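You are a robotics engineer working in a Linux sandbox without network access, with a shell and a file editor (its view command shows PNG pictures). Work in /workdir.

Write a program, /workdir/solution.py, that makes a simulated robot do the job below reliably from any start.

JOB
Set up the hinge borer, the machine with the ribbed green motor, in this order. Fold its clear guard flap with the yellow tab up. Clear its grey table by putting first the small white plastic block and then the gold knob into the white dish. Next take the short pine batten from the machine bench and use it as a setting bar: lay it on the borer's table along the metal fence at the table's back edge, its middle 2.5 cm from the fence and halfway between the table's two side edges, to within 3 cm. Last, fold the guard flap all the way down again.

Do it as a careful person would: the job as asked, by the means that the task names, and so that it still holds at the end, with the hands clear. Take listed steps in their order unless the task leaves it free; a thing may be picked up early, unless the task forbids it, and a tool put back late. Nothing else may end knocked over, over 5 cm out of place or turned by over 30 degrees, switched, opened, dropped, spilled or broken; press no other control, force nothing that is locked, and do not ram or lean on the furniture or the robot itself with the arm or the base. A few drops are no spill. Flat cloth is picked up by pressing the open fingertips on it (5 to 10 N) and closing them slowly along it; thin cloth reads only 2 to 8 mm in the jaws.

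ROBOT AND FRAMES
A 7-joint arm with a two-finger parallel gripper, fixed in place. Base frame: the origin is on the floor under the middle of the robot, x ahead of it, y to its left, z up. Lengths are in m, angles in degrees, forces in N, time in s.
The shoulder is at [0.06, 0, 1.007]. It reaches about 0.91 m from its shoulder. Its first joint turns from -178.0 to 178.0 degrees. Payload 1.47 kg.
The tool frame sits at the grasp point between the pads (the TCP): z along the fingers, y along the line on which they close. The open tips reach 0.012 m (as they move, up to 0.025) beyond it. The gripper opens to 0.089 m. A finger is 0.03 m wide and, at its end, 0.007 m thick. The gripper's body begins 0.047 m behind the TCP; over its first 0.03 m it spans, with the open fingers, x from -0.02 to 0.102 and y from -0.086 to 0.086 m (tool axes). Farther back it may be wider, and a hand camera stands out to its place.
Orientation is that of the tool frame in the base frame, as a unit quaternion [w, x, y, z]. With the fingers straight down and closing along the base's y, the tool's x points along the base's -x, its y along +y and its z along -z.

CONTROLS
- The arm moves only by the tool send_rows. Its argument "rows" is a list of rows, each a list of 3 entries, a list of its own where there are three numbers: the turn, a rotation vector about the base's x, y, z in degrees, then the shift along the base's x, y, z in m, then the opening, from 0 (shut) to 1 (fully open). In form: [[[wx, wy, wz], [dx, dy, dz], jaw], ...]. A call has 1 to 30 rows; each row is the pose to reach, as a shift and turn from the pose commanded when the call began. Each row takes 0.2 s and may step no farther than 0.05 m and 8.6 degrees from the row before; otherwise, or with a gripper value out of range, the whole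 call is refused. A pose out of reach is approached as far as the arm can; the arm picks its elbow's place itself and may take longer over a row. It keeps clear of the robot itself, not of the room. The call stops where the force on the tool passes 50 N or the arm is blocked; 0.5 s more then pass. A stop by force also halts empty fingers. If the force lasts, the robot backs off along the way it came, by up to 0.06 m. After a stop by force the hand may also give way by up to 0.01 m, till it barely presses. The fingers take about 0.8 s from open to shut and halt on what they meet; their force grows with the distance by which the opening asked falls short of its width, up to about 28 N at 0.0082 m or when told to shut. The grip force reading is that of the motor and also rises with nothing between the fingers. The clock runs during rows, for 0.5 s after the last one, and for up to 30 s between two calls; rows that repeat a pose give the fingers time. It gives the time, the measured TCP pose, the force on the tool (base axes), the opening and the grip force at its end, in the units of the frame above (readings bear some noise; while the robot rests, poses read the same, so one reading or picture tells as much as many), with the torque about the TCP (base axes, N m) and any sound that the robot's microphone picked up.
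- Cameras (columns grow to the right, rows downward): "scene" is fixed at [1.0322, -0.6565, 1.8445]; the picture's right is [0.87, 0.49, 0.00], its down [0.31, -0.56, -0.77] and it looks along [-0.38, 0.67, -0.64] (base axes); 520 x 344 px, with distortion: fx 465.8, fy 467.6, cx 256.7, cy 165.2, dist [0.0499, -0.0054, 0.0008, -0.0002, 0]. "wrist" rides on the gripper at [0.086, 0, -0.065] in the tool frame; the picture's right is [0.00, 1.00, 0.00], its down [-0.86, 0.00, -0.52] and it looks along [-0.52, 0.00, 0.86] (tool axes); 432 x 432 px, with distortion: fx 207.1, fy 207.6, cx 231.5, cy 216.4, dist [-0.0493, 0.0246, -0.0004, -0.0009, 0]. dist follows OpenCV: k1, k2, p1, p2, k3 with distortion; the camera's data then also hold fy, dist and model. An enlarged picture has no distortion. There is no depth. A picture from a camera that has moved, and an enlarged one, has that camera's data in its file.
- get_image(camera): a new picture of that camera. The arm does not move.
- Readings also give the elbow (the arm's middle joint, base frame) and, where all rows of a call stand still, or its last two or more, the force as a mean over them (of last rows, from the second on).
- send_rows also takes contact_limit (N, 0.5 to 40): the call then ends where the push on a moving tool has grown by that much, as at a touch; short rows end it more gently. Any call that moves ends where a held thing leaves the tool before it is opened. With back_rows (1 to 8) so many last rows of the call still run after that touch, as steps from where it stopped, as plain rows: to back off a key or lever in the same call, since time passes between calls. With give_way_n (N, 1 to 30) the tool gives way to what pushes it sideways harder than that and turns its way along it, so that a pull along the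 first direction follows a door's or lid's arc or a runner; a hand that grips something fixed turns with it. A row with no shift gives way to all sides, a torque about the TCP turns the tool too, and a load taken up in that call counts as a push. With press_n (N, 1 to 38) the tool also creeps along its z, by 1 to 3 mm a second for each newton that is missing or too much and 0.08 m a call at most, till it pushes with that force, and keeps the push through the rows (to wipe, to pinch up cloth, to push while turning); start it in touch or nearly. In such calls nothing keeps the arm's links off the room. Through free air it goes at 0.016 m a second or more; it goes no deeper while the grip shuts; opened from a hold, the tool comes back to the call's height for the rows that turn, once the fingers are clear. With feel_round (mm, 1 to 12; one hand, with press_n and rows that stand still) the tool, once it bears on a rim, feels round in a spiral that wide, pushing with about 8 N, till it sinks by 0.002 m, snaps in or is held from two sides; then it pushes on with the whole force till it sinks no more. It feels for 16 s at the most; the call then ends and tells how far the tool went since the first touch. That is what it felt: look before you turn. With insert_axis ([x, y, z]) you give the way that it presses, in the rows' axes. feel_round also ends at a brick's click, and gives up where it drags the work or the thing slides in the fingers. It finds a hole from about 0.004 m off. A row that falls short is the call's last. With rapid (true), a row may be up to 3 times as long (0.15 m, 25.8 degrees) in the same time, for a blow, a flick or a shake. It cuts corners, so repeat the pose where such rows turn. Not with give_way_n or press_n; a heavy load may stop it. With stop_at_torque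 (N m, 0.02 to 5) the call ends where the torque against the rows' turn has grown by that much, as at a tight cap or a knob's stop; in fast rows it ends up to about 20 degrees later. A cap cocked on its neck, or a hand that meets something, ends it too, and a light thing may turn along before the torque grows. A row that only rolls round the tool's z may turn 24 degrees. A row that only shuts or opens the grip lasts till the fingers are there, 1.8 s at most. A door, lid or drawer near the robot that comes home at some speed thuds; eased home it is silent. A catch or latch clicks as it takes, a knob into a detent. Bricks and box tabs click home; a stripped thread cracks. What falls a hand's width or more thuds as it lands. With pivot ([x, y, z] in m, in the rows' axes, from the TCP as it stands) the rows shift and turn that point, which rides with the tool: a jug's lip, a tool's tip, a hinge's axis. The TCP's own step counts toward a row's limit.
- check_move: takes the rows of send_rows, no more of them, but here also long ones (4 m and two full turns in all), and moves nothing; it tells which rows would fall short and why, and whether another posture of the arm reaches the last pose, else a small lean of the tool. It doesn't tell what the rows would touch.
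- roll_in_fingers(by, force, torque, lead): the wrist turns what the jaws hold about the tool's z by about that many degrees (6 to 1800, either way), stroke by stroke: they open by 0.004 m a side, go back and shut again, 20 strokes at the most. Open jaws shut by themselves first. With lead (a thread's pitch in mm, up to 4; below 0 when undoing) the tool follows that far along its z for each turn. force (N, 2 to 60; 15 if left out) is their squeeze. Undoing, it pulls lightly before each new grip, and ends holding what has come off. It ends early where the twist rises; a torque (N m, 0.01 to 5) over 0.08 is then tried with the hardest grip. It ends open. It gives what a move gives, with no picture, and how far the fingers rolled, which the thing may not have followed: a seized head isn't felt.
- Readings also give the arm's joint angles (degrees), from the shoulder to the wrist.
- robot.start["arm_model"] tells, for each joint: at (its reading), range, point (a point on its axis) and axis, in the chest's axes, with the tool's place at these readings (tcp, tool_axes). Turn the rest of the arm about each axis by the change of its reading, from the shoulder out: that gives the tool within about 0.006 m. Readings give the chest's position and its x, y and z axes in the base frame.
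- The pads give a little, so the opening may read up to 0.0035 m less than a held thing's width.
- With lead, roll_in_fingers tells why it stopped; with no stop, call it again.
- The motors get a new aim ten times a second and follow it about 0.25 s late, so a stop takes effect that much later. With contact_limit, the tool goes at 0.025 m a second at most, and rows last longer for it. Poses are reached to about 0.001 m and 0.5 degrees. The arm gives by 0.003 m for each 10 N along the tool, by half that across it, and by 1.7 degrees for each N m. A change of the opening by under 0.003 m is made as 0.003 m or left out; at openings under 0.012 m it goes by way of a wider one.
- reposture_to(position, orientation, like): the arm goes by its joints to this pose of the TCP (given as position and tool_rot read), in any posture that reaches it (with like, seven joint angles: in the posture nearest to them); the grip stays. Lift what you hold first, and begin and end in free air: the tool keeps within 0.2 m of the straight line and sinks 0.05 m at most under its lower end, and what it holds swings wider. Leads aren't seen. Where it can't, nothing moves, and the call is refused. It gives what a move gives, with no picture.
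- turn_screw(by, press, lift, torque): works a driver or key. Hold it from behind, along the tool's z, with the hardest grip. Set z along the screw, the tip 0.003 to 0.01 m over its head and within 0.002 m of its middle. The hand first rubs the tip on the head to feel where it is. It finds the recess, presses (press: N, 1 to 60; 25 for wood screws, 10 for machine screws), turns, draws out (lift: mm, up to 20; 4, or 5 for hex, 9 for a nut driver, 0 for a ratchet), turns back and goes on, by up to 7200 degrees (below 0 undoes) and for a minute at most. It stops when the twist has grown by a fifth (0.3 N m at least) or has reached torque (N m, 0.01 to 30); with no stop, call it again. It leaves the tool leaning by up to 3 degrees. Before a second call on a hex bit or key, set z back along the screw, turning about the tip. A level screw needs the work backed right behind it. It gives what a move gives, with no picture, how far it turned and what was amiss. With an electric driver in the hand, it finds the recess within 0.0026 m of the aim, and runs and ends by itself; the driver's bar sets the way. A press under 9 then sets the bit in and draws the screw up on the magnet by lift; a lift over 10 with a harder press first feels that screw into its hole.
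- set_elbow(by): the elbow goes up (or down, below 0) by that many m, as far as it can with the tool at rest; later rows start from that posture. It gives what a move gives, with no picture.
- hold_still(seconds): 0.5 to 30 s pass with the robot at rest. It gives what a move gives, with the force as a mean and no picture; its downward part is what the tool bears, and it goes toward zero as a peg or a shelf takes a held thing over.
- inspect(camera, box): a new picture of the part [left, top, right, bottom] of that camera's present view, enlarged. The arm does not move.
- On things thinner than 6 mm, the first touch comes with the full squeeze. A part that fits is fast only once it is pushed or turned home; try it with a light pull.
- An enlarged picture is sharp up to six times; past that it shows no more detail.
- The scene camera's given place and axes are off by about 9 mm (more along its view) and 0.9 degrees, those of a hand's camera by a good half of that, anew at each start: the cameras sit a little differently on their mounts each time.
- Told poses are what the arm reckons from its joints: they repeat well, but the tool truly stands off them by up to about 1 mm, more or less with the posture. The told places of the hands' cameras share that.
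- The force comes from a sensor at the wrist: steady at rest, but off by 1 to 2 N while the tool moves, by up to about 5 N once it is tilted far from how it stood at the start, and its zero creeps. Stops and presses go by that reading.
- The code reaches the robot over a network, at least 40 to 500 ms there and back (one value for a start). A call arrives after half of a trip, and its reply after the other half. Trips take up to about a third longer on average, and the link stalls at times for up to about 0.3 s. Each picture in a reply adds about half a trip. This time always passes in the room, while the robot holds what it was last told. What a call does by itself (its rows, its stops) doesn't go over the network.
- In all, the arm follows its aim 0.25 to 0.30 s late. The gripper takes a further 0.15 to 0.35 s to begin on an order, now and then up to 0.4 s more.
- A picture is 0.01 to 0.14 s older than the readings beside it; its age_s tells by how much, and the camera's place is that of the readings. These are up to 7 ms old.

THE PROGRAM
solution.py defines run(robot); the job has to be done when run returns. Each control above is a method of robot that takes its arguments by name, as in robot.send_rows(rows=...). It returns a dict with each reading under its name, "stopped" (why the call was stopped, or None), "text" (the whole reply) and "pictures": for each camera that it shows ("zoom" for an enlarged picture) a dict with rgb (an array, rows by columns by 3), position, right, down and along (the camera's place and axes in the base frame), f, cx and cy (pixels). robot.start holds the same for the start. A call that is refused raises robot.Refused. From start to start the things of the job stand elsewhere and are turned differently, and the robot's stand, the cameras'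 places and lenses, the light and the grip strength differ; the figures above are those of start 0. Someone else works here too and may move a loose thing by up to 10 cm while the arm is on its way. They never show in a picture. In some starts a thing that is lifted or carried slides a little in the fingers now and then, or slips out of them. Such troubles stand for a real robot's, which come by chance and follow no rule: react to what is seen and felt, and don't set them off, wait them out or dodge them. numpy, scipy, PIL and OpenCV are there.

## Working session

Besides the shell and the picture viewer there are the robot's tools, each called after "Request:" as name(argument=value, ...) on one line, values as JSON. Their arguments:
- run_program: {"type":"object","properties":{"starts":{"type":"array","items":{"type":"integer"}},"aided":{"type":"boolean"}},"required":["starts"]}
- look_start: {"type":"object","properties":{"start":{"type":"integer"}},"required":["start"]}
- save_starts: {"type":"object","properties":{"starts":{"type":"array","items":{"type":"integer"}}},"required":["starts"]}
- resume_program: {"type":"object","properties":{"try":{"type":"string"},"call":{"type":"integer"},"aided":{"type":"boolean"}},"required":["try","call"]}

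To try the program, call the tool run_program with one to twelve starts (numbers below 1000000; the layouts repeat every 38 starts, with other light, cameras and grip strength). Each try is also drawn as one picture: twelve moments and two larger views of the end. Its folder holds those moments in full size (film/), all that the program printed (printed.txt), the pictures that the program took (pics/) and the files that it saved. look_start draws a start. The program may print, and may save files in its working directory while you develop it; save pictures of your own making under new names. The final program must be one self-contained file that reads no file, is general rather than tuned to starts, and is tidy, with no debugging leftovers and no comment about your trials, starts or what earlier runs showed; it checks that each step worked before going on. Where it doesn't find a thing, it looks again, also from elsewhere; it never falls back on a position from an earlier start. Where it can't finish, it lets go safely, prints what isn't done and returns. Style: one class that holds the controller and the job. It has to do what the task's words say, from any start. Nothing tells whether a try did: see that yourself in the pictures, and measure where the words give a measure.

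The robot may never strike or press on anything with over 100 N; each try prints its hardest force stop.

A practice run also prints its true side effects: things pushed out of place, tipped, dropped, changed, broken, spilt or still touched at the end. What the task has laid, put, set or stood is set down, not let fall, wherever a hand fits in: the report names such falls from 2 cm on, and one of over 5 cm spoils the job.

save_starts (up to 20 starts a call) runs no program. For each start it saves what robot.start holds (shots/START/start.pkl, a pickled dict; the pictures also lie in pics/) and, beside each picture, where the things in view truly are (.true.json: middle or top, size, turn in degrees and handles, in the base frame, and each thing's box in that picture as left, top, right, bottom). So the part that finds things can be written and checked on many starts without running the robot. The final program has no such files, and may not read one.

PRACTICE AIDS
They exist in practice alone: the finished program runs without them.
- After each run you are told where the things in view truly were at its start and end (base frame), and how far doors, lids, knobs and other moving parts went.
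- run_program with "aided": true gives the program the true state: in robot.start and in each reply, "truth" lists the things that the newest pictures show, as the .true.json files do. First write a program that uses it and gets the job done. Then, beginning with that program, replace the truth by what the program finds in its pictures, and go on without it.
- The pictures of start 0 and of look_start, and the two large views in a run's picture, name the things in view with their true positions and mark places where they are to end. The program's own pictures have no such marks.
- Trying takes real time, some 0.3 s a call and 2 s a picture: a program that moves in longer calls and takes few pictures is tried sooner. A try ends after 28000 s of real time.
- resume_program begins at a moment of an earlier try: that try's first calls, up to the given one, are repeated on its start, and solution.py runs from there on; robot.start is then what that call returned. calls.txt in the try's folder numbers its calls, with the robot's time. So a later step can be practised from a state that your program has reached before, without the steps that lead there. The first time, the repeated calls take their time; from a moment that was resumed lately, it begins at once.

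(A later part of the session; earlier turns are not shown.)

```bash
cd /workdir; head -c 29000 src/e_job.py
```

```text
    # ---------------------------------------------------------------- the guard

    def guard_path(self, start, end, low_pitch, high_pitch):
        """The way in to the tab, along its arc, and out. The tab turns a little between the pads."""
        arc = []
        for angle in np.linspace(start, end, int(abs(end - start) / 6) + 2):
            axes = aim(0, np.interp(angle, (0, GUARD_UP), (low_pitch, high_pitch)))
            grip = HINGE + turn("y", angle) @ (TAB_GRIP - HINGE)
            arc.append((grip - axes @ (-0.005, 0, tip_reach(0.05) - 0.006), axes))
        return [moved(arc[0], -0.035 * arc[0][1][:, 2]), *arc, moved(arc[-1], -0.035 * arc[-1][1][:, 2])]

    def fold_guard(self, goal):
        """Pinch the yellow tab by its ends and lead the guard to its stop; each further pull goes a little beyond."""
        pulls = 0
        for _ in range(8):
            end = goal + 3 + 2 * pulls if goal else -7 - 2 * pulls
            self.set_jaws(0.072)
            plan = self.choose((abs(low - 82) / 40 + abs(high - 45) / 40,
                                lambda pitches=(low, high): (0.0, self.guard_path(self.guard, end, *pitches), None))
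                               for low in (74, 78, 82, 88) for high in (40, 45, 52))
            if not plan or not self.go_to_start(*plan[:2]):
                continue
            arc = plan[0][1:-1]
            if self.glide(arc[:1], 0.005, contact_limit=6) and abs(self.set_jaws(0.038) - 0.05) < 0.006:
                if self.glide(arc[1:-3], 0.007):
                    self.glide(arc[1:][-3:], 0.0012)
                nearest = np.argmin([np.linalg.norm(pose[0] - self.pose[0]) for pose in arc])
                self.guard = np.clip(np.linspace(self.guard, end, len(arc))[nearest], 0.0, GUARD_UP)
                pulls = min(pulls + 1, 3)
            self.set_jaws(0.072)
            self.glide([moved(self.pose, -0.035 * self.pose[1][:, 2])], 0.01)
            seen = self.guard_angle(self.guard)
            if seen is None and self.go_to_view(HINGE, 0.22, 45, 35, (0,), HINGE[None] - 0.02 * AHEAD):
                seen = self.guard_angle(self.guard)
            if seen is not None and abs(seen - goal) < 1.0 + 1.5 * pulls:
                self.guard, self.setbacks = goal, 0
                return
            self.guard = self.guard if seen is None else seen
            self.setbacks += 1
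        raise RuntimeError("the guard is not folded " + ("up" if goal else "down"))

    # ---------------------------------------------------------------- taking things

    def floor_under(self, name):
        return self.things[name][0][2] - half_height(name, self.things[name][1])

    def ways_out(self, pose, width, **options):
        """The roomiest way in two legs from a pose into free air: (room, far pose, near pose)."""
        back = -pose[1][:, 2]
        level = unit(back * (1, 1, 0)) if back[2] < 0.95 else -AHEAD
        firsts = [0.035 * back, 0.035 * UP] + [0.04 * level + 0.003 * UP] * int(back[2] < 0.8)
        rooms = [self.path_room([pose, moved(pose, leg)], width, **options) for leg in firsts]
        near = moved(pose, firsts[int(np.argmax(np.minimum(rooms, 0.015)))])
        best = (-1.0, None)
        for leg in (0.04 * UP, 0.05 * back, -0.06 * AHEAD + 0.02 * UP, 0.06 * level + 0.02 * UP,
                    -0.07 * AHEAD, 0.06 * LEFT + 0.02 * UP, -0.06 * LEFT + 0.02 * UP, -0.12 * AHEAD + 0.02 * UP):
            far = moved(near, leg)
            room = min(self.path_room([near, far], width, **options), 0.015,
                       self.path_room([far], width) - 0.008)
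            if room > best[0] + 0.001:
                best = (room, far)
        return min(max(rooms), best[0]), best[1], near

    def grip_pose(self, point, floor, width, heading, pitch, roll, setback=0.0):
        """The pose that has a point between the pads, with their lowest corner just over the floor.

        With a setback of 0 the point lies in the pads' middle, with 1 at their far edge.
        """
        axes, tilt = aim(heading, pitch, roll), np.radians(pitch)
        rise = point[2] - floor - 0.0025
        behind = rise * np.tan(tilt)
        before = min(rise / max(np.tan(tilt), 1e-6), 0.03 / np.cos(tilt) - behind)
        corner = point - rise * UP - (before - behind + setback * (before + behind)) / 2 * turn("z", heading)[:, 0]
        return corner + 0.015 * aim(heading, pitch)[:, 0] - tip_reach(width) * axes[:, 2], axes

    def small_grips(self, name):
        """Grips on the block or the knob: (cost, pose, width held, width to come in with)."""
        (centre, axes), floor = self.things[name], self.floor_under(name)
        point = np.array([*centre[:2], floor + 0.008])
        if name == "knob":
            lines = [(heading, 0.026, 0.0) for heading in range(-180, 180, 15)]
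        else:
            lines = [(heading_of(axes[:, k:]) + side + skew, width, 0.3 * (k != 1) + abs(skew) / 12)
                     for k, width in enumerate(SIZES[name]) if abs(axes[2, k]) < 0.5
                     for side, skew in product((90, -90), (0, -12, 12))]
        return [(cost + pitch / 70 + setback * 1.5 + (0.024 - play) * (100 if name == "knob" else 50),
                 self.grip_pose(point, floor, width, heading, pitch, roll, setback), width, width + play)
                for (heading, width, cost), (pitch, roll), setback, play in product(
                    lines, [(0, 0), *product((12, 24, 35, 44), (0, 180)), (55, 0), (61, 0), (66, 0)],
                    (0.0, 0.3, 0.55), (0.024, 0.018, 0.014))]

    def open_grips(self, name, grips, need=0.004):
        """The grips that have room, each with the cost of being tight added."""
        places, axes = stack(grip[1] for grip in grips)
        widths = np.array([grip[2:4] for grip in grips])
        room = np.zeros(len(grips))
        for held, wide in np.unique(widths, axis=0):
            same = (widths == (held, wide)).all(1)
            room[same] = np.minimum(
                self.hand_room(places[same], axes[same], wide, close=(*TOPS, name)),
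                self.hand_room(places[same], axes[same], held, close=TOPS, without=(name,)))
        return [(grip[0] + tightness(gap), *grip[1:]) for grip, gap in zip(grips, room) if gap > need]

    def ease_at(self, name, centre):
        """The cost of the easiest grip if the thing stood at another place; None if none has room there."""
        kept = self.things[name]
        self.things[name] = (centre, kept[1])
        grips = self.batten_grips() if name == "batten" else self.small_grips(name)
        ease = min((grip[0] for grip in self.open_grips(name, grips[::2 if name == "batten" else 3])), default=None)
        self.things[name] = kept
        return ease

    def plan_small_pick(self, name, need):
        def make(pose, held, wide):
            room, far, near = self.ways_out(pose, wide, close=(*TOPS, name))
            return (tightness(room), [far, near, pose], (held, wide)) if room > need else None

        return self.choose((cost, lambda grip=grip: make(*grip))
                           for cost, *grip in self.open_grips(name, self.small_grips(name), need))

    def correction(self, name, planned):
        """Look at a thing again; give how far and how many degrees it is off where it was planned for."""
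        if not self.confirm(name, self.snap()):
            return np.full(3, np.inf), 0.0
        centre, axes = self.things[name]
        if name == "knob":
            return centre - planned[0], 0.0
        swing = Rotation.from_matrix(axes @ planned[1].T).as_rotvec(degrees=True)
        return centre - planned[0], wrap(swing[2], 180) if np.linalg.norm(swing[:2]) < 1 else 90.0

    def come_near(self, name, planned, near, step=0.012):
        """Go on to a pose close to a thing, looking before and after; give its shift and twist if it is still about in place."""
        shift, twist = self.correction(name, planned)
        if np.linalg.norm(shift) < 0.012 and abs(twist) < 12:
            self.glide([near], step)
            shift, twist = self.correction(name, planned)
            if np.linalg.norm(shift) < 0.008 and abs(twist) < 8:
                return shift, twist
        return None

    def take(self, name, path, posture, held, wide):
        """Come in by a path (far, near, grip, ...), looking on the way, and grip; tell if it holds."""
        planned, (far, near, grip) = self.things[name], path[:3]
        self.set_jaws(wide)
        if not self.go_to_start(path, posture):
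            return False
        off = self.come_near(name, planned, near)
        if off:
            swing = turn("z", off[1])
            grip = (planned[0] + off[0] + swing @ (grip[0] - planned[0]), swing @ grip[1])
            if self.path_room([grip], wide, close=(*TOPS, name)) > 0.001:
                self.glide([moved(grip, near[0] - path[2][0]), grip], 0.005, contact_limit=5)
                if np.linalg.norm(self.pose[0] - grip[0]) < 0.004:
                    if held - 0.012 < self.set_jaws(0.0) < held + 0.013:
                        (centre, axes), (place, tool) = self.things[name], self.pose
                        self.held, self.setbacks = (name, (centre - place) @ tool * (1, 0, 1), tool.T @ axes), 0
                        return True
                    self.set_jaws(wide)
                self.glide([near], 0.008)
        self.glide([far], 0.012)
        self.setbacks += 1
        return False

    def still_held(self):
        """Whether the jaws still have the load; if not, note where it was lost."""
        if self.reading["opening"] > 0.006:
            return True
        (name, centre, axes), (place, tool) = self.held, self.pose
        self.things.pop(name, None)
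        self.last_seen[name], self.held = place + tool @ centre, None
        return False

    def carry(self, path, step=0.02):
        """Take the load along a path; tell whether it got there."""
        arrived = self.glide(path, step)
        return self.still_held() and arrived

    def set_down(self, depth, force):
        """Lower the load until it rests, and open the jaws a little."""
        self.glide([moved(self.pose, -depth * UP)], 0.0025, contact_limit=force)
        if self.still_held():
            (name, centre, axes), (place, tool) = self.held, self.pose
            self.note(name, self.resting(name, place + tool @ centre, tool @ axes))
            self.held = None
            self.set_jaws(self.reading["opening"] + RELEASE)

    # ---------------------------------------------------------------- pushing things

    def pusher_pose(self, axes, point, floor, direction):
        """The pose in which the shut hand hangs just over the floor, its tips' leading low corner at a point."""
        lowest = min((corners(shape) @ axes.T)[:, 2].min() for shape in hand_boxes(0.0))
        tips = np.array(list(product((-0.015, 0.015), (-0.007, 0.007), (tip_reach(0.0),)))) @ axes.T
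        tips = tips[np.argsort(tips[:, 2])[:2]]
        lead = tips[tips @ direction > (tips @ direction).max() - 0.002].mean(0)
        return (point - lead) * (1, 1, 0) + (floor + 0.0022 - lowest) * UP, axes

    def shove(self, name, strokes, force):
        """Push a thing with the shut fingers along the cheapest of the strokes (cost, poses, its new place)."""
        def make(poses, goal):
            leave = moved(poses[-1], -0.012 * unit((poses[-1][0] - poses[-2][0]) * (1, 1, 0)))
            room = self.path_room(poses, 0.0, close=TOPS, without=(name,))
            if room < LEAST_GAP:
                return None
            way_in = self.ways_out(poses[0], 0.0, close=(*TOPS, name))
            way_out = self.ways_out(leave, 0.0, close=TOPS, without=(name,))
            room = min(room, way_in[0], way_out[0])
            return (tightness(room), [*way_in[1:], *poses, leave, *way_out[:0:-1]], goal) if room > LEAST_GAP else None

        planned = self.things[name]
        self.set_jaws(0.0)
        plan = self.choose((cost, lambda stroke=stroke: make(*stroke)) for cost, *stroke in strokes)
        if not plan or not self.go_to_start(*plan[:2]):
            return False
        far, near, start, *stroke, leave, out, free = plan[0]
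        self.setbacks += 1
        if not self.come_near(name, planned, near):
            self.glide([far], 0.012)
            return True
        if self.glide([start], 0.005, contact_limit=5):
            done = self.glide(stroke, 0.005, contact_limit=force)
            self.note(name, (plan[2], planned[1]))
            if done:
                self.setbacks = 0
                self.glide([leave, out, free], 0.012)
                return True
            self.glide([moved(self.pose, leave[0] - stroke[-1][0]), start], 0.012)
        self.glide([near, far], 0.012)
        return True

    def sweep_out(self, name):
        """Push a small thing that no grip reaches to where one does."""
        (centre, axes), floor = self.things[name], self.floor_under(name)
        strokes = []
        for side, slant, distance in product((1, -1), (0, 12), (0.05, 0.08, 0.11)):
            direction = turn("z", side * (90 + slant))[:, 0]
            goal = centre + distance * direction
            if not self.can_slide(name, [(place + 0.002 * UP, axes) for place in (centre + 0.01 * direction, goal + 0.01 * direction)]):
                continue
            ease = self.ease_at(name, goal)
            if ease is None:
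                continue
            rear = centre - direction * (0.013 if name == "knob" else np.abs(direction @ axes) @ SIZES[name] / 2)
            for (pitch, roll, cost), beyond in product(((56, 90, 0.0), (56, -90, 0.0), (65, 40 * side, 1.0)), (0.004, 0.001)):
                pose = self.pusher_pose(aim(side * slant, pitch, roll), rear + beyond * AHEAD, floor, direction)
                strokes.append((ease + cost + distance * 5 - beyond * 100,
                                [moved(pose, -0.009 * direction), moved(pose, distance * direction)], goal))
        return self.shove(name, strokes, 8)

    def drag(self, name):
        """Slide a thing to where the fingers fit round it, with the fingertips pressed on its top."""
        centre, axes = self.things[name]
        shifts = [np.array([x, y, 0.0]) for x, y in product((0.0, -0.04, -0.08, -0.12, 0.04), np.arange(-0.08, 0.081, 0.01))]
        moves = []
        for shift in sorted(shifts, key=np.linalg.norm):
            effort = np.linalg.norm(shift) * 6
            if len(moves) >= 5 and effort + 0.3 > moves[0][0]:
                break
            slide = [(centre + 0.002 * UP + share * shift, axes) for share in (0.2, 1.1)]
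            ease = self.ease_at(name, centre + shift) if effort > 0.1 and self.can_slide(name, slide) else None
            if ease is not None:
                moves = sorted([*moves, (ease + effort, shift)], key=lambda move: move[0])[:5]

        def make(shift, tool, spot):
            tips = np.vstack([corners(shape) for shape in hand_boxes(0.0)[len(HAND_PARTS):]]) @ tool.T
            lowest = tips[tips[:, 2] < tips[:, 2].min() + 0.001].mean(0)
            press = (centre + spot + half_height(name, axes) * UP - lowest, tool)
            path = [moved(press, 0.05 * UP), press, moved(press, shift), moved(press, shift + 0.05 * UP)]
            room = self.path_room(path, 0.0, close=TOPS, without=(name,))
            return (tightness(room), path, None) if room > LEAST_GAP else None

        if name == "batten":
            across = np.cross(UP, axes[:, 0]) * np.sign(axes[0, 0])
            tools = [(pitch / 50 + abs(along) * 30 + abs(aside) * 40, aim(heading_of(axes) + side, pitch, roll),
                      along * axes[:, 0] + aside * across)
                     for side, pitch, roll, along, aside in product(
                         (0, 180), (0, 15, 28, 40), (90, -90), (0.0, -0.02, 0.02), (0.0, -0.006, -0.011, 0.006))]
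        else:
            tools = [(pitch / 40 + abs(heading) / 200 - back * 60, aim(heading, pitch, roll), back * AHEAD)
                     for heading, pitch, roll, back in product(
                         range(-90, 91, 30), (0, 15, 28, 40, 52), (0, 90, -90, 180), (0.0, -0.004))]
        self.set_jaws(0.0)
        plan = self.choose((cost + more, lambda way=(shift, tool, spot): make(*way))
                           for cost, shift in moves for more, tool, spot in tools)
        if not plan or not self.go_to_start(*plan[:2]):
            return False
        _, press, end, _ = plan[0]
        off = self.come_near(name, (centre, axes), moved(press, 0.012 * UP))
        if off and not self.glide([moved(press, off[0] + 0.006 * UP), moved(press, off[0] - 0.006 * UP)], 0.002, contact_limit=3):
            down = moved(self.pose, -0.003 * UP)
            self.glide([down, down, moved(down, end[0] - press[0])], 0.004)
            self.note(name, moved((centre, axes), end[0] - press[0]))
        self.glide([moved(self.pose, 0.05 * UP)], 0.012)
        return True

    def can_slide(self, name, slide):
        """Whether a thing can slide between two poses without meeting another or leaving its top."""
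        places, axes = sample_path(slide)
        world = stack(self.obstacles((name, "bench")).values())
        half = np.array(SIZES[name]) * ((0.35, 0.35, 0.5) if name == "knob" else 0.5)
        one, other = np.indices((len(places), len(world[0]))).reshape(2, -1)
        gaps = box_gaps((places[one], axes[one], np.tile(half, (len(one), 1))), tuple(item[other] for item in world))
        return gaps.min() > 0.001 and top_at(places[-1], 0.02) == top_at(places[0], 0.0)

    # ---------------------------------------------------------------- the block and the knob

    def in_dish(self, name):
        return (np.linalg.norm((self.things[name][0] - self.things["dish"][0])[:2]) < 0.042
                and self.things[name][0][2] < BENCH_Z + 0.04)

    def dish_turns(self):
        """Orientations in which the hand might come to the dish, the most natural first."""
        place, tool = self.pose
        before, after = heading_to(self.shoulder, place), heading_to(self.shoulder, self.things["dish"][0])
        pitch = np.degrees(np.arccos(np.clip(-tool[2, 2], -1, 1)))
        level = unit(np.cross(-UP, tool[:, 2]))
        turns = []
        for swing, upright, lean in product(range(-180, 180, 20), {0, 15 * (pitch // 30), 15 * (pitch // 15)}, (0, 15, 30)):
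            final = (turn("z", after) @ turn("y", -lean) @ turn("z", swing - before)
                     @ Rotation.from_rotvec(-upright * level, degrees=True).as_matrix() @ tool)
            turns.append((abs(swing) / 100 + (upright + lean > 0) * 0.7 + (upright + lean) / 40, final))
        return sorted(turns, key=lambda option: option[0])

    def dish_path(self, final):
        """The way down to where the load hangs just over a free part of the dish's floor: (cost, path, None)."""
        (name, centre, axes), width = self.held, self.reading["opening"]
        shapes = [(centre, axes, np.array(SIZES[name]) / 2), *hand_boxes(width)[len(HAND_PARTS):]]
        lowest = min((corners(shape) @ final[2]).min() for shape in shapes)
        rest = (self.things["dish"][0] - final @ centre) * (1, 1, 0) + (DISH_FLOOR - lowest) * UP
        if name == "block":
            spots = [side * 0.012 * unit(np.cross((final @ axes)[:, 1], UP)) for side in (1, -1)]
        else:
            spots = [radius * turn("z", angle)[:, 0] for radius in (0.017, 0.021) for angle in range(0, 360, 20)]
        offsets = np.array([spot + height * UP for spot, height in product(spots, (0.006, 0.010, 0.014, 0.018))])
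        near = {"load": self.held, "close": (*TOPS, "dish")}
        room = self.hand_room(rest + offsets, np.tile(final, (len(offsets), 1, 1)), width + RELEASE, **near)
        costs = offsets[:, 2] * 150 + [tightness(2 * gap) if gap > LEAST_GAP else np.inf for gap in room]
        pose = (rest + offsets[np.argmin(costs)], final)
        path = [moved(pose, 0.038 * UP), pose]
        return (costs.min(), path, None) if costs.min() < np.inf and self.path_room(path, width, **near) > LEAST_GAP else None

    def carry_to_dish(self):
        """Bring the load over the dish, low and straight if the arm allows; give the pose to let it down to."""
        width, here, turns = self.reading["opening"], self.pose, self.dish_turns()
        need = min(0.012, self.path_room([here], width, load=self.held) - 0.001)
        best = (np.inf,)
        for cost, final in turns:
            made = cost + 1.0 < best[0] and self.dish_path(final)
            if made and cost + made[0] < best[0]:
                over, pose = made[1]
                height = max(here[0][2], pose[0][2] + TABLE_Z - DISH_FLOOR + 0.025)
                lane = (np.array([min(here[0][0], -0.11), here[0][1], height]), here[1])
                routes = [[*start, (np.array([x, pose[0][1] + aside, height]), final), over]
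                          for x, aside in ((pose[0][0], 0.07), (pose[0][0], 0.0), (-0.15, 0.0)) for start in ([], [lane])]
                for route in [[over]] * int(np.linalg.norm(here[0] - over[0]) < 0.12) + routes:
                    if self.path_room([here, *route], width, load=self.held) > need and self.can_glide([*route, pose]):
                        best = (cost + made[0], route, pose)
                        break
        if best[0] < np.inf:
            return best[2] if self.carry(best[1]) else None
        plan = self.choose((cost, lambda final=final: self.dish_path(final)) for cost, final in turns)
        return plan[0][1] if plan and self.travel(plan[1]) and self.still_held() else None

    def put_down_in_dish(self):
        """Carry the load to the dish, make sure that the dish and its contents are still there, and set it down."""
        for _ in range(6):
            planned = self.things["dish"]
            pose = self.carry_to_dish()
            if not self.held:
                return
            view = self.snap()
            missed = [name for name in ("dish", *self.contents()) if not pose or not self.confirm(name, view)]
            for name in missed:
                self.find(name)
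            shift = self.things["dish"][0] - planned[0]
            if not missed and self.carry([moved(pose, shift + 0.014 * UP)], 0.01):
                self.set_down(0.035, 3)
                self.glide([moved(self.pose, 0.02 * UP), moved(self.pose, 0.07 * UP)], 0.012)
            if not self.held:
                return
        raise RuntimeError("the dish cannot be reached")

    def put_in_dish(self, name):
        for _ in range(12):
            if self.in_dish(name):
                break
            plan = self.plan_small_pick(name, 0.004)
            if not plan and not self.sweep_out(name) and not self.drag(name):
                plan = self.plan_small_pick(name, 0.001)
            if plan and self.take(name, plan[0], plan[1], *plan[2]):
                far, near, grip = plan[0]
                low = moved(near, (grip[0] - near[0]) * UP + 0.036 * UP)
                roomy = self.path_room([near, low], self.reading["opening"], load=self.held, close=TOPS) > 0.016
                if self.carry([moved(self.pose, 0.003 * UP), near, low if roomy else far], 0.008) or self.held:
                    self.put_down_in_dish()
            self.find(name)
        if not self.in_dish(name):
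            raise RuntimeError(f"the {name} is not in the dish")

    # ---------------------------------------------------------------- the batten

    def batten_grips(self):
        """Grips across the batten: (cost, pose, width held, width to come in with).

        A hand that leans to the side rolls the batten a little as it shuts.
        """
        (centre, axes), floor = self.things["batten"], self.floor_under("batten")
        grips = []
        for side, (pitch, roll), wide, depth, lean in product(
                (0, 180), [(0, 0), *product((15, 28), (0, 180)), (40, 0), (52, 0)], (0.062, 0.048), (0.023, 0.017), (0, -10, 10, -20, 20)):
            place, tool = self.grip_pose(centre + 0.003 * UP, floor + 0.0255 - depth, 0.034, heading_of(axes) + side, pitch, roll)
            tilt = Rotation.from_rotvec(lean * axes[:, 0], degrees=True).as_matrix()
            grips += [(abs(offset) * 22 + pitch / 60 + (0.062 - wide) * 40 + (depth < 0.02) * 0.4 + abs(lean) / 12,
                       (centre + tilt @ (place - centre) + offset * axes[:, 0], tilt @ tool), 0.034, wide)
                      for offset in np.linspace(-0.1, 0.1, 11)]
        return grips

    def batten_route(self, grip):
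        """Ways for the gripped batten to the front of the borer's table, as paths of the tool."""
        centre, axes = self.things["batten"]
        high = TABLE_Z + 0.018 + half_height("batten", axes)

        def tool(x, y, z, swing=0.0):
            return np.array([x, y, z]) + turn("z", swing) @ (grip[0] - centre), turn("z", swing) @ grip[1]

        first = wrap(90 - heading_of(axes), 180)
        swings = (first, first - 180 * np.sign(first)) if abs(first) > 45 else (first,)
        for x, (back, lane), swing in product((-0.115, -0.14), ((0, None), (0, -0.37), (0.05, -0.37), (0.12, -0.37)), swings):
            x0, y0 = max(centre[0] - back, min(centre[0], x)), centre[1] if lane is None else lane
            yield [tool(*centre[:2], centre[2] + 0.005), tool(x0, y0, centre[2] + 0.008), tool(x0, y0, high),
                   tool(min(x0, x), y0, high), tool(x, 0.0, high, swing), tool(x, 0.0, high - 0.012, swing)]

    def plan_batten_pick(self):
        centre, axes = self.things["batten"]

        def make(pose, held, wide):
            room, far, near = self.ways_out(pose, wide, close=(*TOPS, "batten"))
            load = ("batten", (centre - pose[0]) @ pose[1], pose[1].T @ axes)
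            best = None
            for route in self.batten_route(pose) if room > LEAST_GAP else ():
                gap = min(room, self.path_room(route, held, load=load, close=TOPS))
                if gap > LEAST_GAP and (not best or tightness(gap) < best[0] - 0.2):
                    path = [far, near, pose, *route, moved(route[-1], 0.06 * UP)]
                    if self.plan_posture(path):
                        best = (tightness(gap), path, (held, wide))
                        if best[0] < 0.2:
                            break
            return best

        return self.choose((cost, lambda grip=grip: make(*grip))
                           for cost, *grip in self.open_grips("batten", self.batten_grips(), 0.003))

    def move_batten_to_table(self, plan):
        if not self.take("batten", plan[0], plan[1], *plan[2]):
            return
        planned, *route, _ = plan[0][2:]
        place, tool = self.pose
        route = [moved(pose, (place - planned[0]) * (1, 1, 0)) for pose in route[:3]] + route[3:]
        if self.carry(route[:3], 0.01) and self.carry(route[3:], 0.02) or self.held:
            self.set_down(0.12, 7)
        _, far, near = self.ways_out(self.pose, self.reading["opening"], close=TOPS, without=("batten",))
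        self.glide([near, far], 0.012)

    def push_batten(self):
        """Slide the batten, which lies along the fence's direction, back to its place."""
        centre, _ = self.things["batten"]
        stations = np.linspace(centre[0] - 0.018, BATTEN_GOAL[0], 6)
        strokes = []
        for first, last, roll in product((52, 42, 30, 18, 8), (54, 50), (90, -90)):
            pitches = np.interp(stations, (-0.13, 0.02), (first, last))
            faces = stations - SIZES["batten"][1] / 2 - 0.014 * np.cos(np.radians(pitches))
            strokes.append(((52 - first) / 30 + (54 - last) / 20,
                            [self.pusher_pose(aim(0, pitch, roll), np.array([x, centre[1], 0.0]), TABLE_Z, AHEAD)
                             for x, pitch in zip(faces, pitches)], np.array([BATTEN_GOAL[0], *centre[1:]])))
        return self.shove("batten", strokes, 9)

    def lay_batten(self):
        for tries_left in range(12, -1, -1):
            centre, axes = self.things["batten"]
            skew, off = abs(wrap(heading_of(axes) - 90, 180)), centre[:2] - BATTEN_GOAL
            on_table = centre[2] > TABLE_Z
            if on_table and skew < 4 and abs(off[0]) < 0.01 and abs(off[1]) < 0.02:
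                return
            if not tries_left:
                raise RuntimeError("the batten does not lie along the fence")
            if on_table and abs(off[1]) < (0.012 if centre[0] < -0.06 else 0.02) and skew < (6 if centre[0] < -0.06 else 25):
                self.push_batten()
            else:
                plan = self.plan_batten_pick()
                if plan:
                    self.move_batten_to_table(plan)
                else:
                    self.drag("batten")
            self.find("batten")

    # ---------------------------------------------------------------- the job

    def raise_guard(self):
        """Fold the guard up, and find what it hid."""
        self.survey()
        self.fold_guard(GUARD_UP)
        for name in HAUNTS:
            if name not in self.things:
                self.find(name)

    def c
```

```bash
cd /workdir; tail -c +29001 src/e_job.py; cat src/f_tail.py
```

```text
heck_dish(self):
        """See that both things still lie in the dish, and put back one that does not."""
        self.find("dish")
        for name in SMALL:
            self.find(name)
            self.put_in_dish(name)

    def withdraw(self):
        """Set down what the hand still holds, and take the hand clear of everything."""
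        if self.held:
            self.set_down(0.35, 5)
        _, far, near = self.ways_out(self.pose, self.reading["opening"], close=(*TOPS, *SIZES))
        self.glide([near, far] if self.can_glide([near, far]) else [near], 0.012)
        self.go_to_view(np.array([-0.05, 0.0, TABLE_Z]), 0.36, 35, 0)

    def run(self):
        steps = [("fold the guard up", self.raise_guard),
                 ("put the block into the dish", lambda: self.put_in_dish("block")),
                 ("put the knob into the dish", lambda: self.put_in_dish("knob")),
                 ("lay the batten along the fence", self.lay_batten),
                 ("check the dish", self.check_dish),
                 ("fold the guard down", lambda: self.fold_guard(0.0))]
        try:
            while steps:
                steps[0][1]()
                steps.pop(0)
        except (RuntimeError, self.robot.Refused) as trouble:
            print(f"Stopped, because {trouble}. Not done: {', '.join(task for task, _ in steps)}.")
        if self.things:
            self.withdraw()


def run(robot):
    BorerSetup(robot).run()
```

```bash
cd /workdir; cat src/b_see.py; cat dev/dbg.py dev/log.py
```

```text
def edges_of(vertices, spacing):
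    """Samples along the edges of a convex body: rows of a point and its two faces' normals."""
    hull, rows = ConvexHull(vertices), []
    for facet, (ends, others) in enumerate(zip(hull.simplices, hull.neighbors)):
        for k, other in enumerate(others):
            one, two = hull.equations[[facet, other], :3]
            if facet < other and one @ two < 0.999:
                start, end = hull.points[np.delete(ends, k)]
                count = max(1, round(np.linalg.norm(end - start) / spacing))
                rows += [(start + (end - start) * (i + 0.5) / count, one, two) for i in range(count)]
    return np.array(rows)


def lathe(profile, sides):
    """The corners of a round body, from its (radius, height) profile."""
    return np.array([turn("z", 360 * k / sides) @ (radius, 0, height) for radius, height in profile for k in range(sides)])


def read_picture(picture):
    """A picture as a view without distortion, in the channels lightness, warmth and greenness."""
    lens = np.array([[picture["f"], 0, picture["cx"]], [0, picture.get("fy", picture["f"]), picture["cy"]], [0, 0, 1]])
    rgb = cv2.GaussianBlur(np.asarray(picture["rgb"], np.float32), (0, 0), 0.6)
    maps = cv2.initUndistortRectifyMap(lens, np.array(picture.get("dist", [0.0] * 5)), None, lens, rgb.shape[1::-1], cv2.CV_32FC1)
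    rgb = cv2.remap(rgb, *maps, cv2.INTER_CUBIC, borderMode=cv2.BORDER_REPLICATE)
    image = np.log(np.maximum(rgb, 0) + 12) @ np.float32([[1 / 3, 1, -0.5], [1 / 3, 0, 1], [1 / 3, -1, -0.5]])
    tints, white = image[::4, ::4, 1:][rgb[::4, ::4].mean(2) > 60], np.zeros(2)
    for radius in (0.25, 0.15, 0.1, 0.1):
        near = np.linalg.norm(tints - white, axis=1) < radius
        white = np.median(tints[near], axis=0) if near.any() else white
    image[..., 1:] -= white
    axes = Rotation.from_matrix(np.transpose([picture["right"], picture["down"], picture["along"]])).as_matrix()
    return SimpleNamespace(image=image, focal=lens.diagonal()[:2], middle=lens[:2, 2], size=np.array(rgb.shape[1::-1]),
                           told=(np.array(picture["position"]), axes))


def project(view, points):
    """Pixels and depths of points."""
    local = (points - view.eye) @ view.axes
    return local[..., :2] / np.maximum(local[..., 2:], 1e-3) * view.focal + view.middle, local[..., 2]


def colours_at(view, pixels):
    flat = np.resize(np.float32(pixels), (pixels.size // 2000 + 1, 1000, 2))
    found = cv2.remap(view.image, flat, None, cv2.INTER_LINEAR, borderMode=cv2.BORDER_REPLICATE)
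    return found.reshape(-1, 3)[:pixels.size // 2].reshape(*pixels.shape[:-1], 3)


def depth_map(view, boxes):
    """How far each fourth pixel sees before it meets one of the boxes."""
    pixels = np.stack(np.meshgrid(*(np.arange(1.5, side, 4) for side in view.size)), -1)
    rays = np.float32(np.dstack([(pixels - view.middle) / view.focal, np.ones(pixels.shape[:2])]) @ view.axes.T)
    depths = np.full(pixels.shape[:2], 9.0, np.float32)
    for centre, turned, half in boxes:
        pace = 1 / (np.tensordot(turned.T, rays, (1, 2)) + 1e-12)
        middle, span = ((centre - view.eye) @ turned)[:, None, None] * pace, half[:, None, None] * np.abs(pace)
        enter, leave = (middle - span).max(0), (middle + span).min(0)
        depths = np.where((enter < leave) & (enter > 0) & (enter < depths), enter, depths)
    return np.float32(depths)


def in_sight(view, pixels, depths):
    """Which projected points lie in the picture with nothing known before them."""
    cells = np.clip(pixels / 4, 0, np.array(view.depths.shape[::-1]) - 1).astype(int)
    return (((pixels > 3) & (pixels < view.size - 4)).all(-1) & (depths > 0.02)
            & (depths < view.depths[cells[..., 1], cells[..., 0]]))


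def contour(view, edges, places, axes, creases):
    """A body's outline in a view, for each of its poses, as far as it is in sight.

    Gives, sample by sample: which pose and sample it is, its point, its pixel and depth,
    and the way out of the body in the picture.
    """
    points, one, two = edges.transpose(1, 0, 2)
    eyes = np.einsum("ni,nij->nj", view.eye - places, axes)
    facing = [eyes @ normals.T > (points * normals).sum(1) for normals in (one, two)]
    pose, sample = np.nonzero(facing[0] | facing[1] if creases else facing[0] ^ facing[1])
    spots = np.einsum("kij,kj->ki", axes[pose], points[sample]) + places[pose]
    pixels, depths = project(view, spots)
    seen = in_sight(view, pixels, depths)
    pose, sample = pose[seen], sample[seen]
    outward = np.cross(np.cross(one, two)[sample], points[sample] - eyes[pose])
    outward *= np.sign((outward * (one + two)[sample]).sum(1, keepdims=True))
    outward = unit(np.einsum("kij,kj->ki", axes[pose], outward) @ view.axes[:, :2])
    return pose, sample, spots[seen], pixels[seen], depths[seen], outward


def shown_share(name, view, centre, axes):
    """How much of a thing's outline is in sight."""
    whole = SimpleNamespace(**{**vars(view), "middle": view.middle + 5000, "size": view.size + 10000, "depths": np.full((1, 1), 9.0)})
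    seen, possible = (len(contour(each, OUTLINES[name], centre[None], axes[None], False)[0]) for each in (view, whole))
    return seen / max(possible, 1)


def climb(score, start, steps, rounds):
    """The best point near a start, by ever finer grids; also gives its score."""
    grid = np.array(sorted(product((0, -1, 1, -2, 2), repeat=len(start)), key=np.linalg.norm))
    for shrink in 0.5 ** np.arange(rounds):
        trials = start + grid * steps * shrink
        scores = score(trials)
        start = trials[np.argmax(scores)]
    return start, scores.max()


def colour_fit(colours, kind):
    """From -1 to 1: how well colours suit a kind of surface."""
    low, high = np.array(TINTS[kind]).T
    return np.clip(np.minimum(colours[..., 1:] - low, high - colours[..., 1:]).min(-1) / 0.07, -1, 1)


def ring_colours(view, places, radius):
    """The colours at twelve points of a ring that faces the camera round each place."""
    pixels, depths = project(view, places)
    ring = turn("z", np.arange(0, 360, 30)[:, None])[:, :2, 0] * view.focal * radius
    return colours_at(view, pixels[:, None] + ring / np.maximum(depths, 0.05)[:, None, None])


def may_show(name, view, places):
    """A quick test of where a thing's middle could be: its tint is there, and the block has sharp edges round it."""
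    colours = ring_colours(view, places, 0.007)
    suited = in_sight(view, *project(view, places)) & ((colour_fit(colours, LOOKS[name][0]) > 0).mean(1) > 0.4)
    if name != "block":
        return suited
    return suited & (np.ptp(np.hstack([colours, ring_colours(view, places, 0.018)])[..., 0], axis=1) > 0.12)


def outline_support(name, views, places, axes, blur, stride):
    """How well the views show a thing's outline at each pose: summed support and sample count, side by side."""
    edges, (kind, contrast, faint, softness) = OUTLINES[name][::stride], LOOKS[name]
    outward = edges[:, 1] + edges[:, 2]
    sides = np.argmax(np.hstack([outward[:, :2], -outward[:, :2]]) * np.tile(np.ptp(edges[:, 0, :2], axis=0), 2) ** 2, 1)
    sums, counts = np.zeros((2, 4 * len(places)))
    for view in views:
        pose, sample, _, pixels, depths, normals = contour(view, edges, places, axes, contrast is None)
        normals *= np.maximum(1.0, max(blur, softness) * view.focal[0] / depths)[:, None]
        colours = colours_at(view, pixels[:, None] + np.array([[-3], [-1], [1], [3]]) * normals[:, None])
        jumps = colours[:, :-1] - colours[:, 1:]
        jumps = np.linalg.norm(jumps, axis=2) if contrast is None else np.maximum(jumps @ contrast, 0.0)
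        sharp = np.maximum(jumps[:, 1] - (jumps[:, 0] + jumps[:, 2]) * (0.2 if blur else 0.5), 0.0) / (jumps[:, 1] + faint)
        cells = 4 * pose + sides[sample]
        sums += np.bincount(cells, sharp * (colour_fit(colours[:, 1], kind) + 1) / 2, len(sums))
        counts += np.bincount(cells, minlength=len(sums))
    return sums.reshape(-1, 4), counts.reshape(-1, 4)


def hole_support(views, places, axes, blur):
    """From 0 to 1: how well the views show the three dark screw holes in the block's slanted face."""
    sums, counts = np.zeros((2, len(places)))
    ring = 0.006 * np.array([(0, 0, 0), LEFT, -LEFT, np.cross(SLANT, LEFT), np.cross(LEFT, SLANT)])
    points = places[:, None, None] + np.einsum("nij,hkj->nhki", axes, HOLES[:, None] + ring)
    for view in views:
        pixels, depths = project(view, points)
        seen = in_sight(view, pixels, depths).all(2) & ((unit(view.eye - places) * (axes @ SLANT)).sum(1) > 0.3)[:, None]
        lightness = colours_at(view, pixels)[..., 0]
        darker = np.maximum(np.sort(lightness[..., 1:], axis=2)[..., 1 if blur else 0] - lightness[..., 0], 0.0)
        sums += (seen * darker / (darker + 0.1)).sum(1)
        counts += seen.sum(1)
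    return sums / (counts + 1)


def patch_support(views, places):
    """From 0 to 1: how well the views show a warm patch of the knob's size, with nothing as warm round it."""
    sums, counts = np.zeros((2, len(places)))
    for view in views:
        inside, around = (np.sort(ring_colours(view, places, radius)[..., 1], axis=1) for radius in (0.006, 0.025))
        seen = in_sight(view, *project(view, places))
        sums += seen * np.clip((inside[:, -5] - around[:, -2]) / 0.5, 0, 1)
        counts += seen
    return sums / np.maximum(counts, 1)


def outline_fit(name, views, places, axes, blur=0.0, stride=1, unseen=0.133):
    """From 0 up: how well all four sides of a thing, the block's holes and the knob's gold show at each pose.

    A side that is out of sight counts as `unseen`.
    """
    sums, counts = outline_support(name, views, places, axes, blur, stride)
    fit = np.exp(np.log((sums + 1.5 * unseen) / (counts + 1.5)).mean(1))
    if name == "block":
        return fit * (1 + 1.5 * hole_support(views, places, axes, blur))
    return fit * (1 + patch_support(views, places)) if name == "knob" else fit


# Where the hand camera surveys the bench from: (target, side, rolls).
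OUTLOOKS = [((-0.02, -0.40, 0.89), 0, (180,)), ((-0.02, -0.05, TABLE_Z), 0, (180,)),
            ((0.0, 0.10, TABLE_Z), -20, (0,)), ((0.0, -0.15, TABLE_Z), 20, (0,))]
# Where each thing is looked for first: (middle, radius).
HAUNTS = {"dish": ((0.0, -0.25, BENCH_Z), 0.65), "batten": ((0.0, -0.25, BENCH_Z), 0.65),
          "block": ((0.0, 0.0, TABLE_Z), 0.29), "knob": ((0.0, 0.0, TABLE_Z), 0.29)}
# Points by which the borer is first told from its surroundings: (colour, weight, points).
LANDMARKS = [("grey", 1.0, list(product(np.linspace(-0.165, 0.07, 5), np.linspace(-0.275, 0.275, 8), [TABLE_Z]))),
             ("pine", 1.0, list(product([-0.245], np.linspace(-0.8, 0.4, 13), [BENCH_Z]))),
             ("pine", 1.0, list(product([-0.192], np.linspace(-0.28, 0.28, 8), [TABLE_Z]))),
             ("pine", 1.0, list(product(np.linspace(-0.15, 0.09, 5), (-0.305, 0.305), [TABLE_Z]))),
             ("pine", 1.0, list(product(np.linspace(-0.15, 0.2, 6), (-0.36, -0.42), [BENCH_Z]))),
             ("grey", 0.7, list(product((-0.275, -0.33), np.linspace(-0.8, 0.4, 10), [BENCH_Z]))),
             ("grey", 0.7, list(product((-0.04, 0.03), (-0.55, -0.65, -0.75), [1.047]))),
             ("green", 1.5, list(product((0.05, 0.11), (-0.03, 0.03), (1.23, 1.28, 1.33))))]
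# Sharp edges by which the borer's place and the hand camera's mounting are then measured.
BORER_EDGES = np.vstack([edges_of(corners(box(bounds)), spacing) for bounds, spacing in (
    (FIXTURES["table"], 0.012), (FIXTURES["fence"], 0.02), (FIXTURES["stop"], 0.01), (TAB_FRONT, 0.01))])
TABLE_EDGES = np.array([edge for edge in edges_of(corners(box(FIXTURES["table"])), 0.012) if edge[0, 0] < FENCE_X - 0.001])
OUTLINES = {
    "block": edges_of([(x, y, z) for x, z in ((-0.01, -0.01), (0.01, -0.01), (0.01, 0.01), (0.004, 0.01), (-0.01, -0.004))
                       for y in (-0.021, 0.021)], 0.005),
    "knob": edges_of(lathe(((0.0148, -0.0095), (0.0148, -0.0065), (0.0075, 0.0125)), 32), 0.008),
    "dish": edges_of(lathe(((0.032, -0.012), (0.056, 0.0105)), 32), 0.03),
    "batten": edges_of(corners((np.zeros(3), np.eye(3), np.array(SIZES["batten"]) / 2)), 0.011),
    "guard": edges_of(corners(box(FLAP)) - HINGE, 0.004)}
HOLES = np.array([(-0.003, y, 0.003) for y in (-0.012, 0.0, 0.012)])
SLANT = unit(UP - AHEAD)
# Ranges of warmth and greenness.
TINTS = {"pine": ((0.13, 1.3), (-0.2, 0.3)), "grey": ((-0.4, 0.13), (-0.2, 0.11)), "green": ((-0.9, 0.05), (0.10, 0.9)),
         "white": ((-0.4, 0.25), (-0.2, 0.12)), "gold": ((0.45, 4.0), (-0.05, 2.0))}
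# A thing's tint, the channels in which it stands out (None: in any way), what counts as a faint edge,
# and half the width of its edges.
LOOKS = {"block": ("white", None, 0.04, 0.001), "knob": ("gold", (0, 1, 0), 0.15, 0.002),
         "dish": ("white", (0.3, -1, 0), 0.06, 0.002), "batten": ("pine", None, 0.06, 0.0012),
         "guard": ("gold", (0, 1, 0), 0.15, 0.0015)}
# The least fit that confirms a thing where it is expected, and the least that finds it elsewhere.
FITS = {"block": (0.2, 0.42), "knob": (0.16, 0.37), "dish": (0.25, 0.35), "batten": (0.17, 0.26)}
# The ways in which a thing can lie: its axes, the headings to try, and the weight of a fit in that way.
RESTS = {"block": [(np.eye(3), range(0, 360, 15), 1.0), (turn("y", 180), range(0, 360, 15), 0.8),
                   (turn("x", 90), range(0, 360, 20), 0.8)],
         "knob": [(np.eye(3), [0], 1.0), (turn("y", 180), [0], 0.7), (turn("y", 90), range(0, 360, 20), 0.7)],
         "dish": [(np.eye(3), [0], 1.0)],
         "batten": [(np.eye(3), range(0, 180, 3), 1.0), (turn("x", 90), range(0, 180, 3), 0.8)]}


# ---- development wrapper (not part of the solution) ----
import pickle, time
np.set_printoptions(precision=4, suppress=True, linewidth=200)
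class Spy:
    def __init__(s, robot, verbose=True):
        s.r = robot; s.start = robot.start; s.Refused = robot.Refused; s.job = None; s.n = 0; s.truth = {}; s.pics = []; s.verbose = verbose
        s.eat(robot.start); s.f = open('moves.txt', 'w')
    def out(s, *a): print(*a, file=s.f, flush=True)
    def eat(s, r):
        for t in r.get('truth') or []: s.truth[t['name']] = t
    def __getattr__(s, name):
        f = getattr(s.r, name)
        def g(**kw):
            s.n += 1
            try: r = f(**kw)
            except s.Refused as e:
                print(s.n, name, 'REFUSED', e); raise
            s.eat(r); j = s.job
            if name in ('get_image', 'inspect'):
                P = dict(r['pictures']['zoom' if name == 'inspect' else kw['camera']], cam=kw['camera'], n=s.n, truth=r.get('truth'), reading={k: v for k, v in j.reading.items() if k not in ('pictures', 'text', 'truth')}, guard=j.guard, held=j.held, o=j.origin, Rm=j.axes, mount=j.mount.copy(), things=dict(j.things), alltruth=dict(s.truth), width=j.width)
                s.pics.append(P)
            elif 'position' in r and s.verbose:
                old = j.reading; j.reading = r; p, R = j.pose; j.reading = old
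                extra = {k: v for k, v in kw.items() if k not in ('rows', 'position', 'orientation', 'like')}
                dq = np.abs(np.array(kw['like']) - r['joint angles']).max().round(1) if 'like' in kw else ''
                snd = [l for l in r['text'].split('\n') if l.split(':')[0] not in ('time','position','tool_rot','contact_force','moment','opening','grasp_force','joint angles','elbow','chest position','chest axes','joints allow a turn about the tool\'s z of','stopped')]
                s.out(s.n, name[:4], f"t{r['time']:.0f}", p, 'z', R[:, 2].round(2), 'F', (np.array(r['contact_force']) @ j.axes).round(1), 'op', r['opening'], r['grasp_force'], 'q', np.round(r['joint angles']).astype(int).tolist(), dq, extra or '', (r['stopped'] or '')[:60], [l for l in snd if not l.startswith(('stopped','mean force'))] or '')
            return r
        return g
    def true_frame(s):
        tb = s.truth['hinge borer table']
        return np.array([*tb['top'][:2], 0.]), turn('z', tb['yaw'] + 90)
    def true_things(s):
        j = s.job; out = {}
        for n, k in (('corner block', 'block'), ('door knob', 'knob'), ('trinket dish', 'dish'), ('pine batten', 'batten')):
            if n in s.truth:
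                t = s.truth[n]; out[k] = ((np.array(t['centre']) - j.origin) @ j.axes, j.axes.T @ turn('z', t['yaw']))
        return out
    def save(s): pickle.dump(s.pics, open('log.pkl', 'wb'))
def aided(robot):
    s = Spy(robot); j = BorerSetup(s); s.job = j
    j.origin, j.axes = s.true_frame(); j.things = s.true_things()
    return s, j

def to(j, path):
    pl = j.plan_posture(path)
    if pl is None: print('NO PLAN', path[0][0]); return False
    ok = j.travel(pl[0])
    if not ok: print('NO TRAVEL')
    return ok
def touch(j, d, L, tag):
    p, R = j.pose; j.glide([(p + L * np.array(d, float), R)], 0.0012, contact_limit=2.5); pp = j.pose[0]
    print('==TOUCH', tag, pp, bool(j.reading['stopped']), 'model', {k: round(float(v), 4) for k, v in j.gaps(hand_boxes(j.reading['opening']), pp[None], j.pose[1][None]).items() if v < .012})
    j.glide([(p, R)], 0.005)


FULL = dict(block='corner block', knob='door knob', dish='trinket dish', batten='pine batten')
def desc(pose):
    p,R=pose;z=R[:,2];pit=np.degrees(np.arccos(np.clip(-z[2],-1,1)));h=np.degrees(np.arctan2(z[1],z[0])) if pit>1 else heading_of(R)
    roll=heading_of(aim(h,pit).T@R);return f'h{h:.0f}/p{pit:.0f}/r{roll:.0f}'
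class Logged(BorerSetup):
    ev = None
    def say(self, *a, key=None):
        self.robot.out('##', *a)
        if key: self.ev = (self.ev or []) + [f'{self.robot.n}:{key}']
    def err(self, name, pose):
        t = self.robot.truth.get(FULL[name])
        if pose is None: return 'NONE'
        s = f'{(pose[0]*1e3).round()} h{heading_of(pose[1]):.0f} up{pose[1][2].round(1)}'
        if t:
            e = (pose[0] - (np.array(t['centre']) - self.origin) @ self.axes) * 1e3
            s += f" err{e.round(1)} {wrap(heading_of(self.axes @ pose[1]) - t['yaw'], 180):.0f} tilt{t['tilt']:.0f}"
            if np.linalg.norm(e) > 6: self.say(key=f'ERR-{name}{np.linalg.norm(e):.0f}')
        return s
    def recognise(self, name, views, radius):
        p = super().recognise(name, views, radius)
        self.say('recognise', name, len(views), radius, self.err(name, p), p and 'fit %.2f shown %.2f' % (outline_fit(name, views, p[0][None], p[1][None])[0], shown_share(name, views[-1], *p)), key=None if p else 'none-' + name)
        return p
    def measure_borer(self, views):
        q = super().measure_borer(views); s = ''
        if 'hinge borer table' in self.robot.truth:
            o, R = self.robot.true_frame(); s = (((self.origin - o) @ R)[:2] * 1e3).round(1), round(wrap(heading_of(self.axes) - heading_of(R)), 2)
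        self.say('measure', len(views), round(q, 2), s, np.degrees(self.mount[:3]), self.mount[3:] * 1e3); self.q = q; return q
    def guard_angle(self, e):
        a = super().guard_angle(e); t = self.robot.truth.get('hinge borer guard', {}).get('now')
        self.say('guard', e, a, t, key=f'guard{a if a is None else round(a)}'); return a
    def take(self, name, path, *a):
        self.say('TAKE', name, desc(path[2]), a[1:]); r = super().take(name, path, *a); self.say('TOOK', r, key=f'take-{name}-{desc(path[2])}-{r}'); return r
    def still_held(self):
        r = super().still_held()
        if not r: self.say('LOST', key='LOST')
        return r
    def travel(self, g):
        r = super().travel(g)
        if not r: self.say('NOROUTE', key='NOROUTE')
        return r
    def go_to_view(self, *a, **k):
        r = super().go_to_view(*a, **k); self.say('VIEW', r, desc(self.pose), key=None if r else 'NOVIEW'); return r
def _wrap(n):
    def g(self, *a, **k):
        self.say(n, [x for x in a if isinstance(x, str)], key=n if n in ('sweep_out', 'drag', 'push_batten') else None); return getattr(BorerSetup, n)(self, *a, **k)
    setattr(Logged, n, g)
for _n in ('sweep_out', 'drag', 'push_batten', 'find', 'put_down_in_dish', 'check_dish', 'withdraw', 'lay_batten', 'fold_guard'): _wrap(_n)
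def run(robot):
    s = Spy(robot); j = Logged(s); s.job = j
    try: j.run()
    finally:
        s.save(); print(f"q{getattr(j, 'q', 0):.2f} t{j.reading['time']:.0f} n{s.n}", *(j.ev or []))
```

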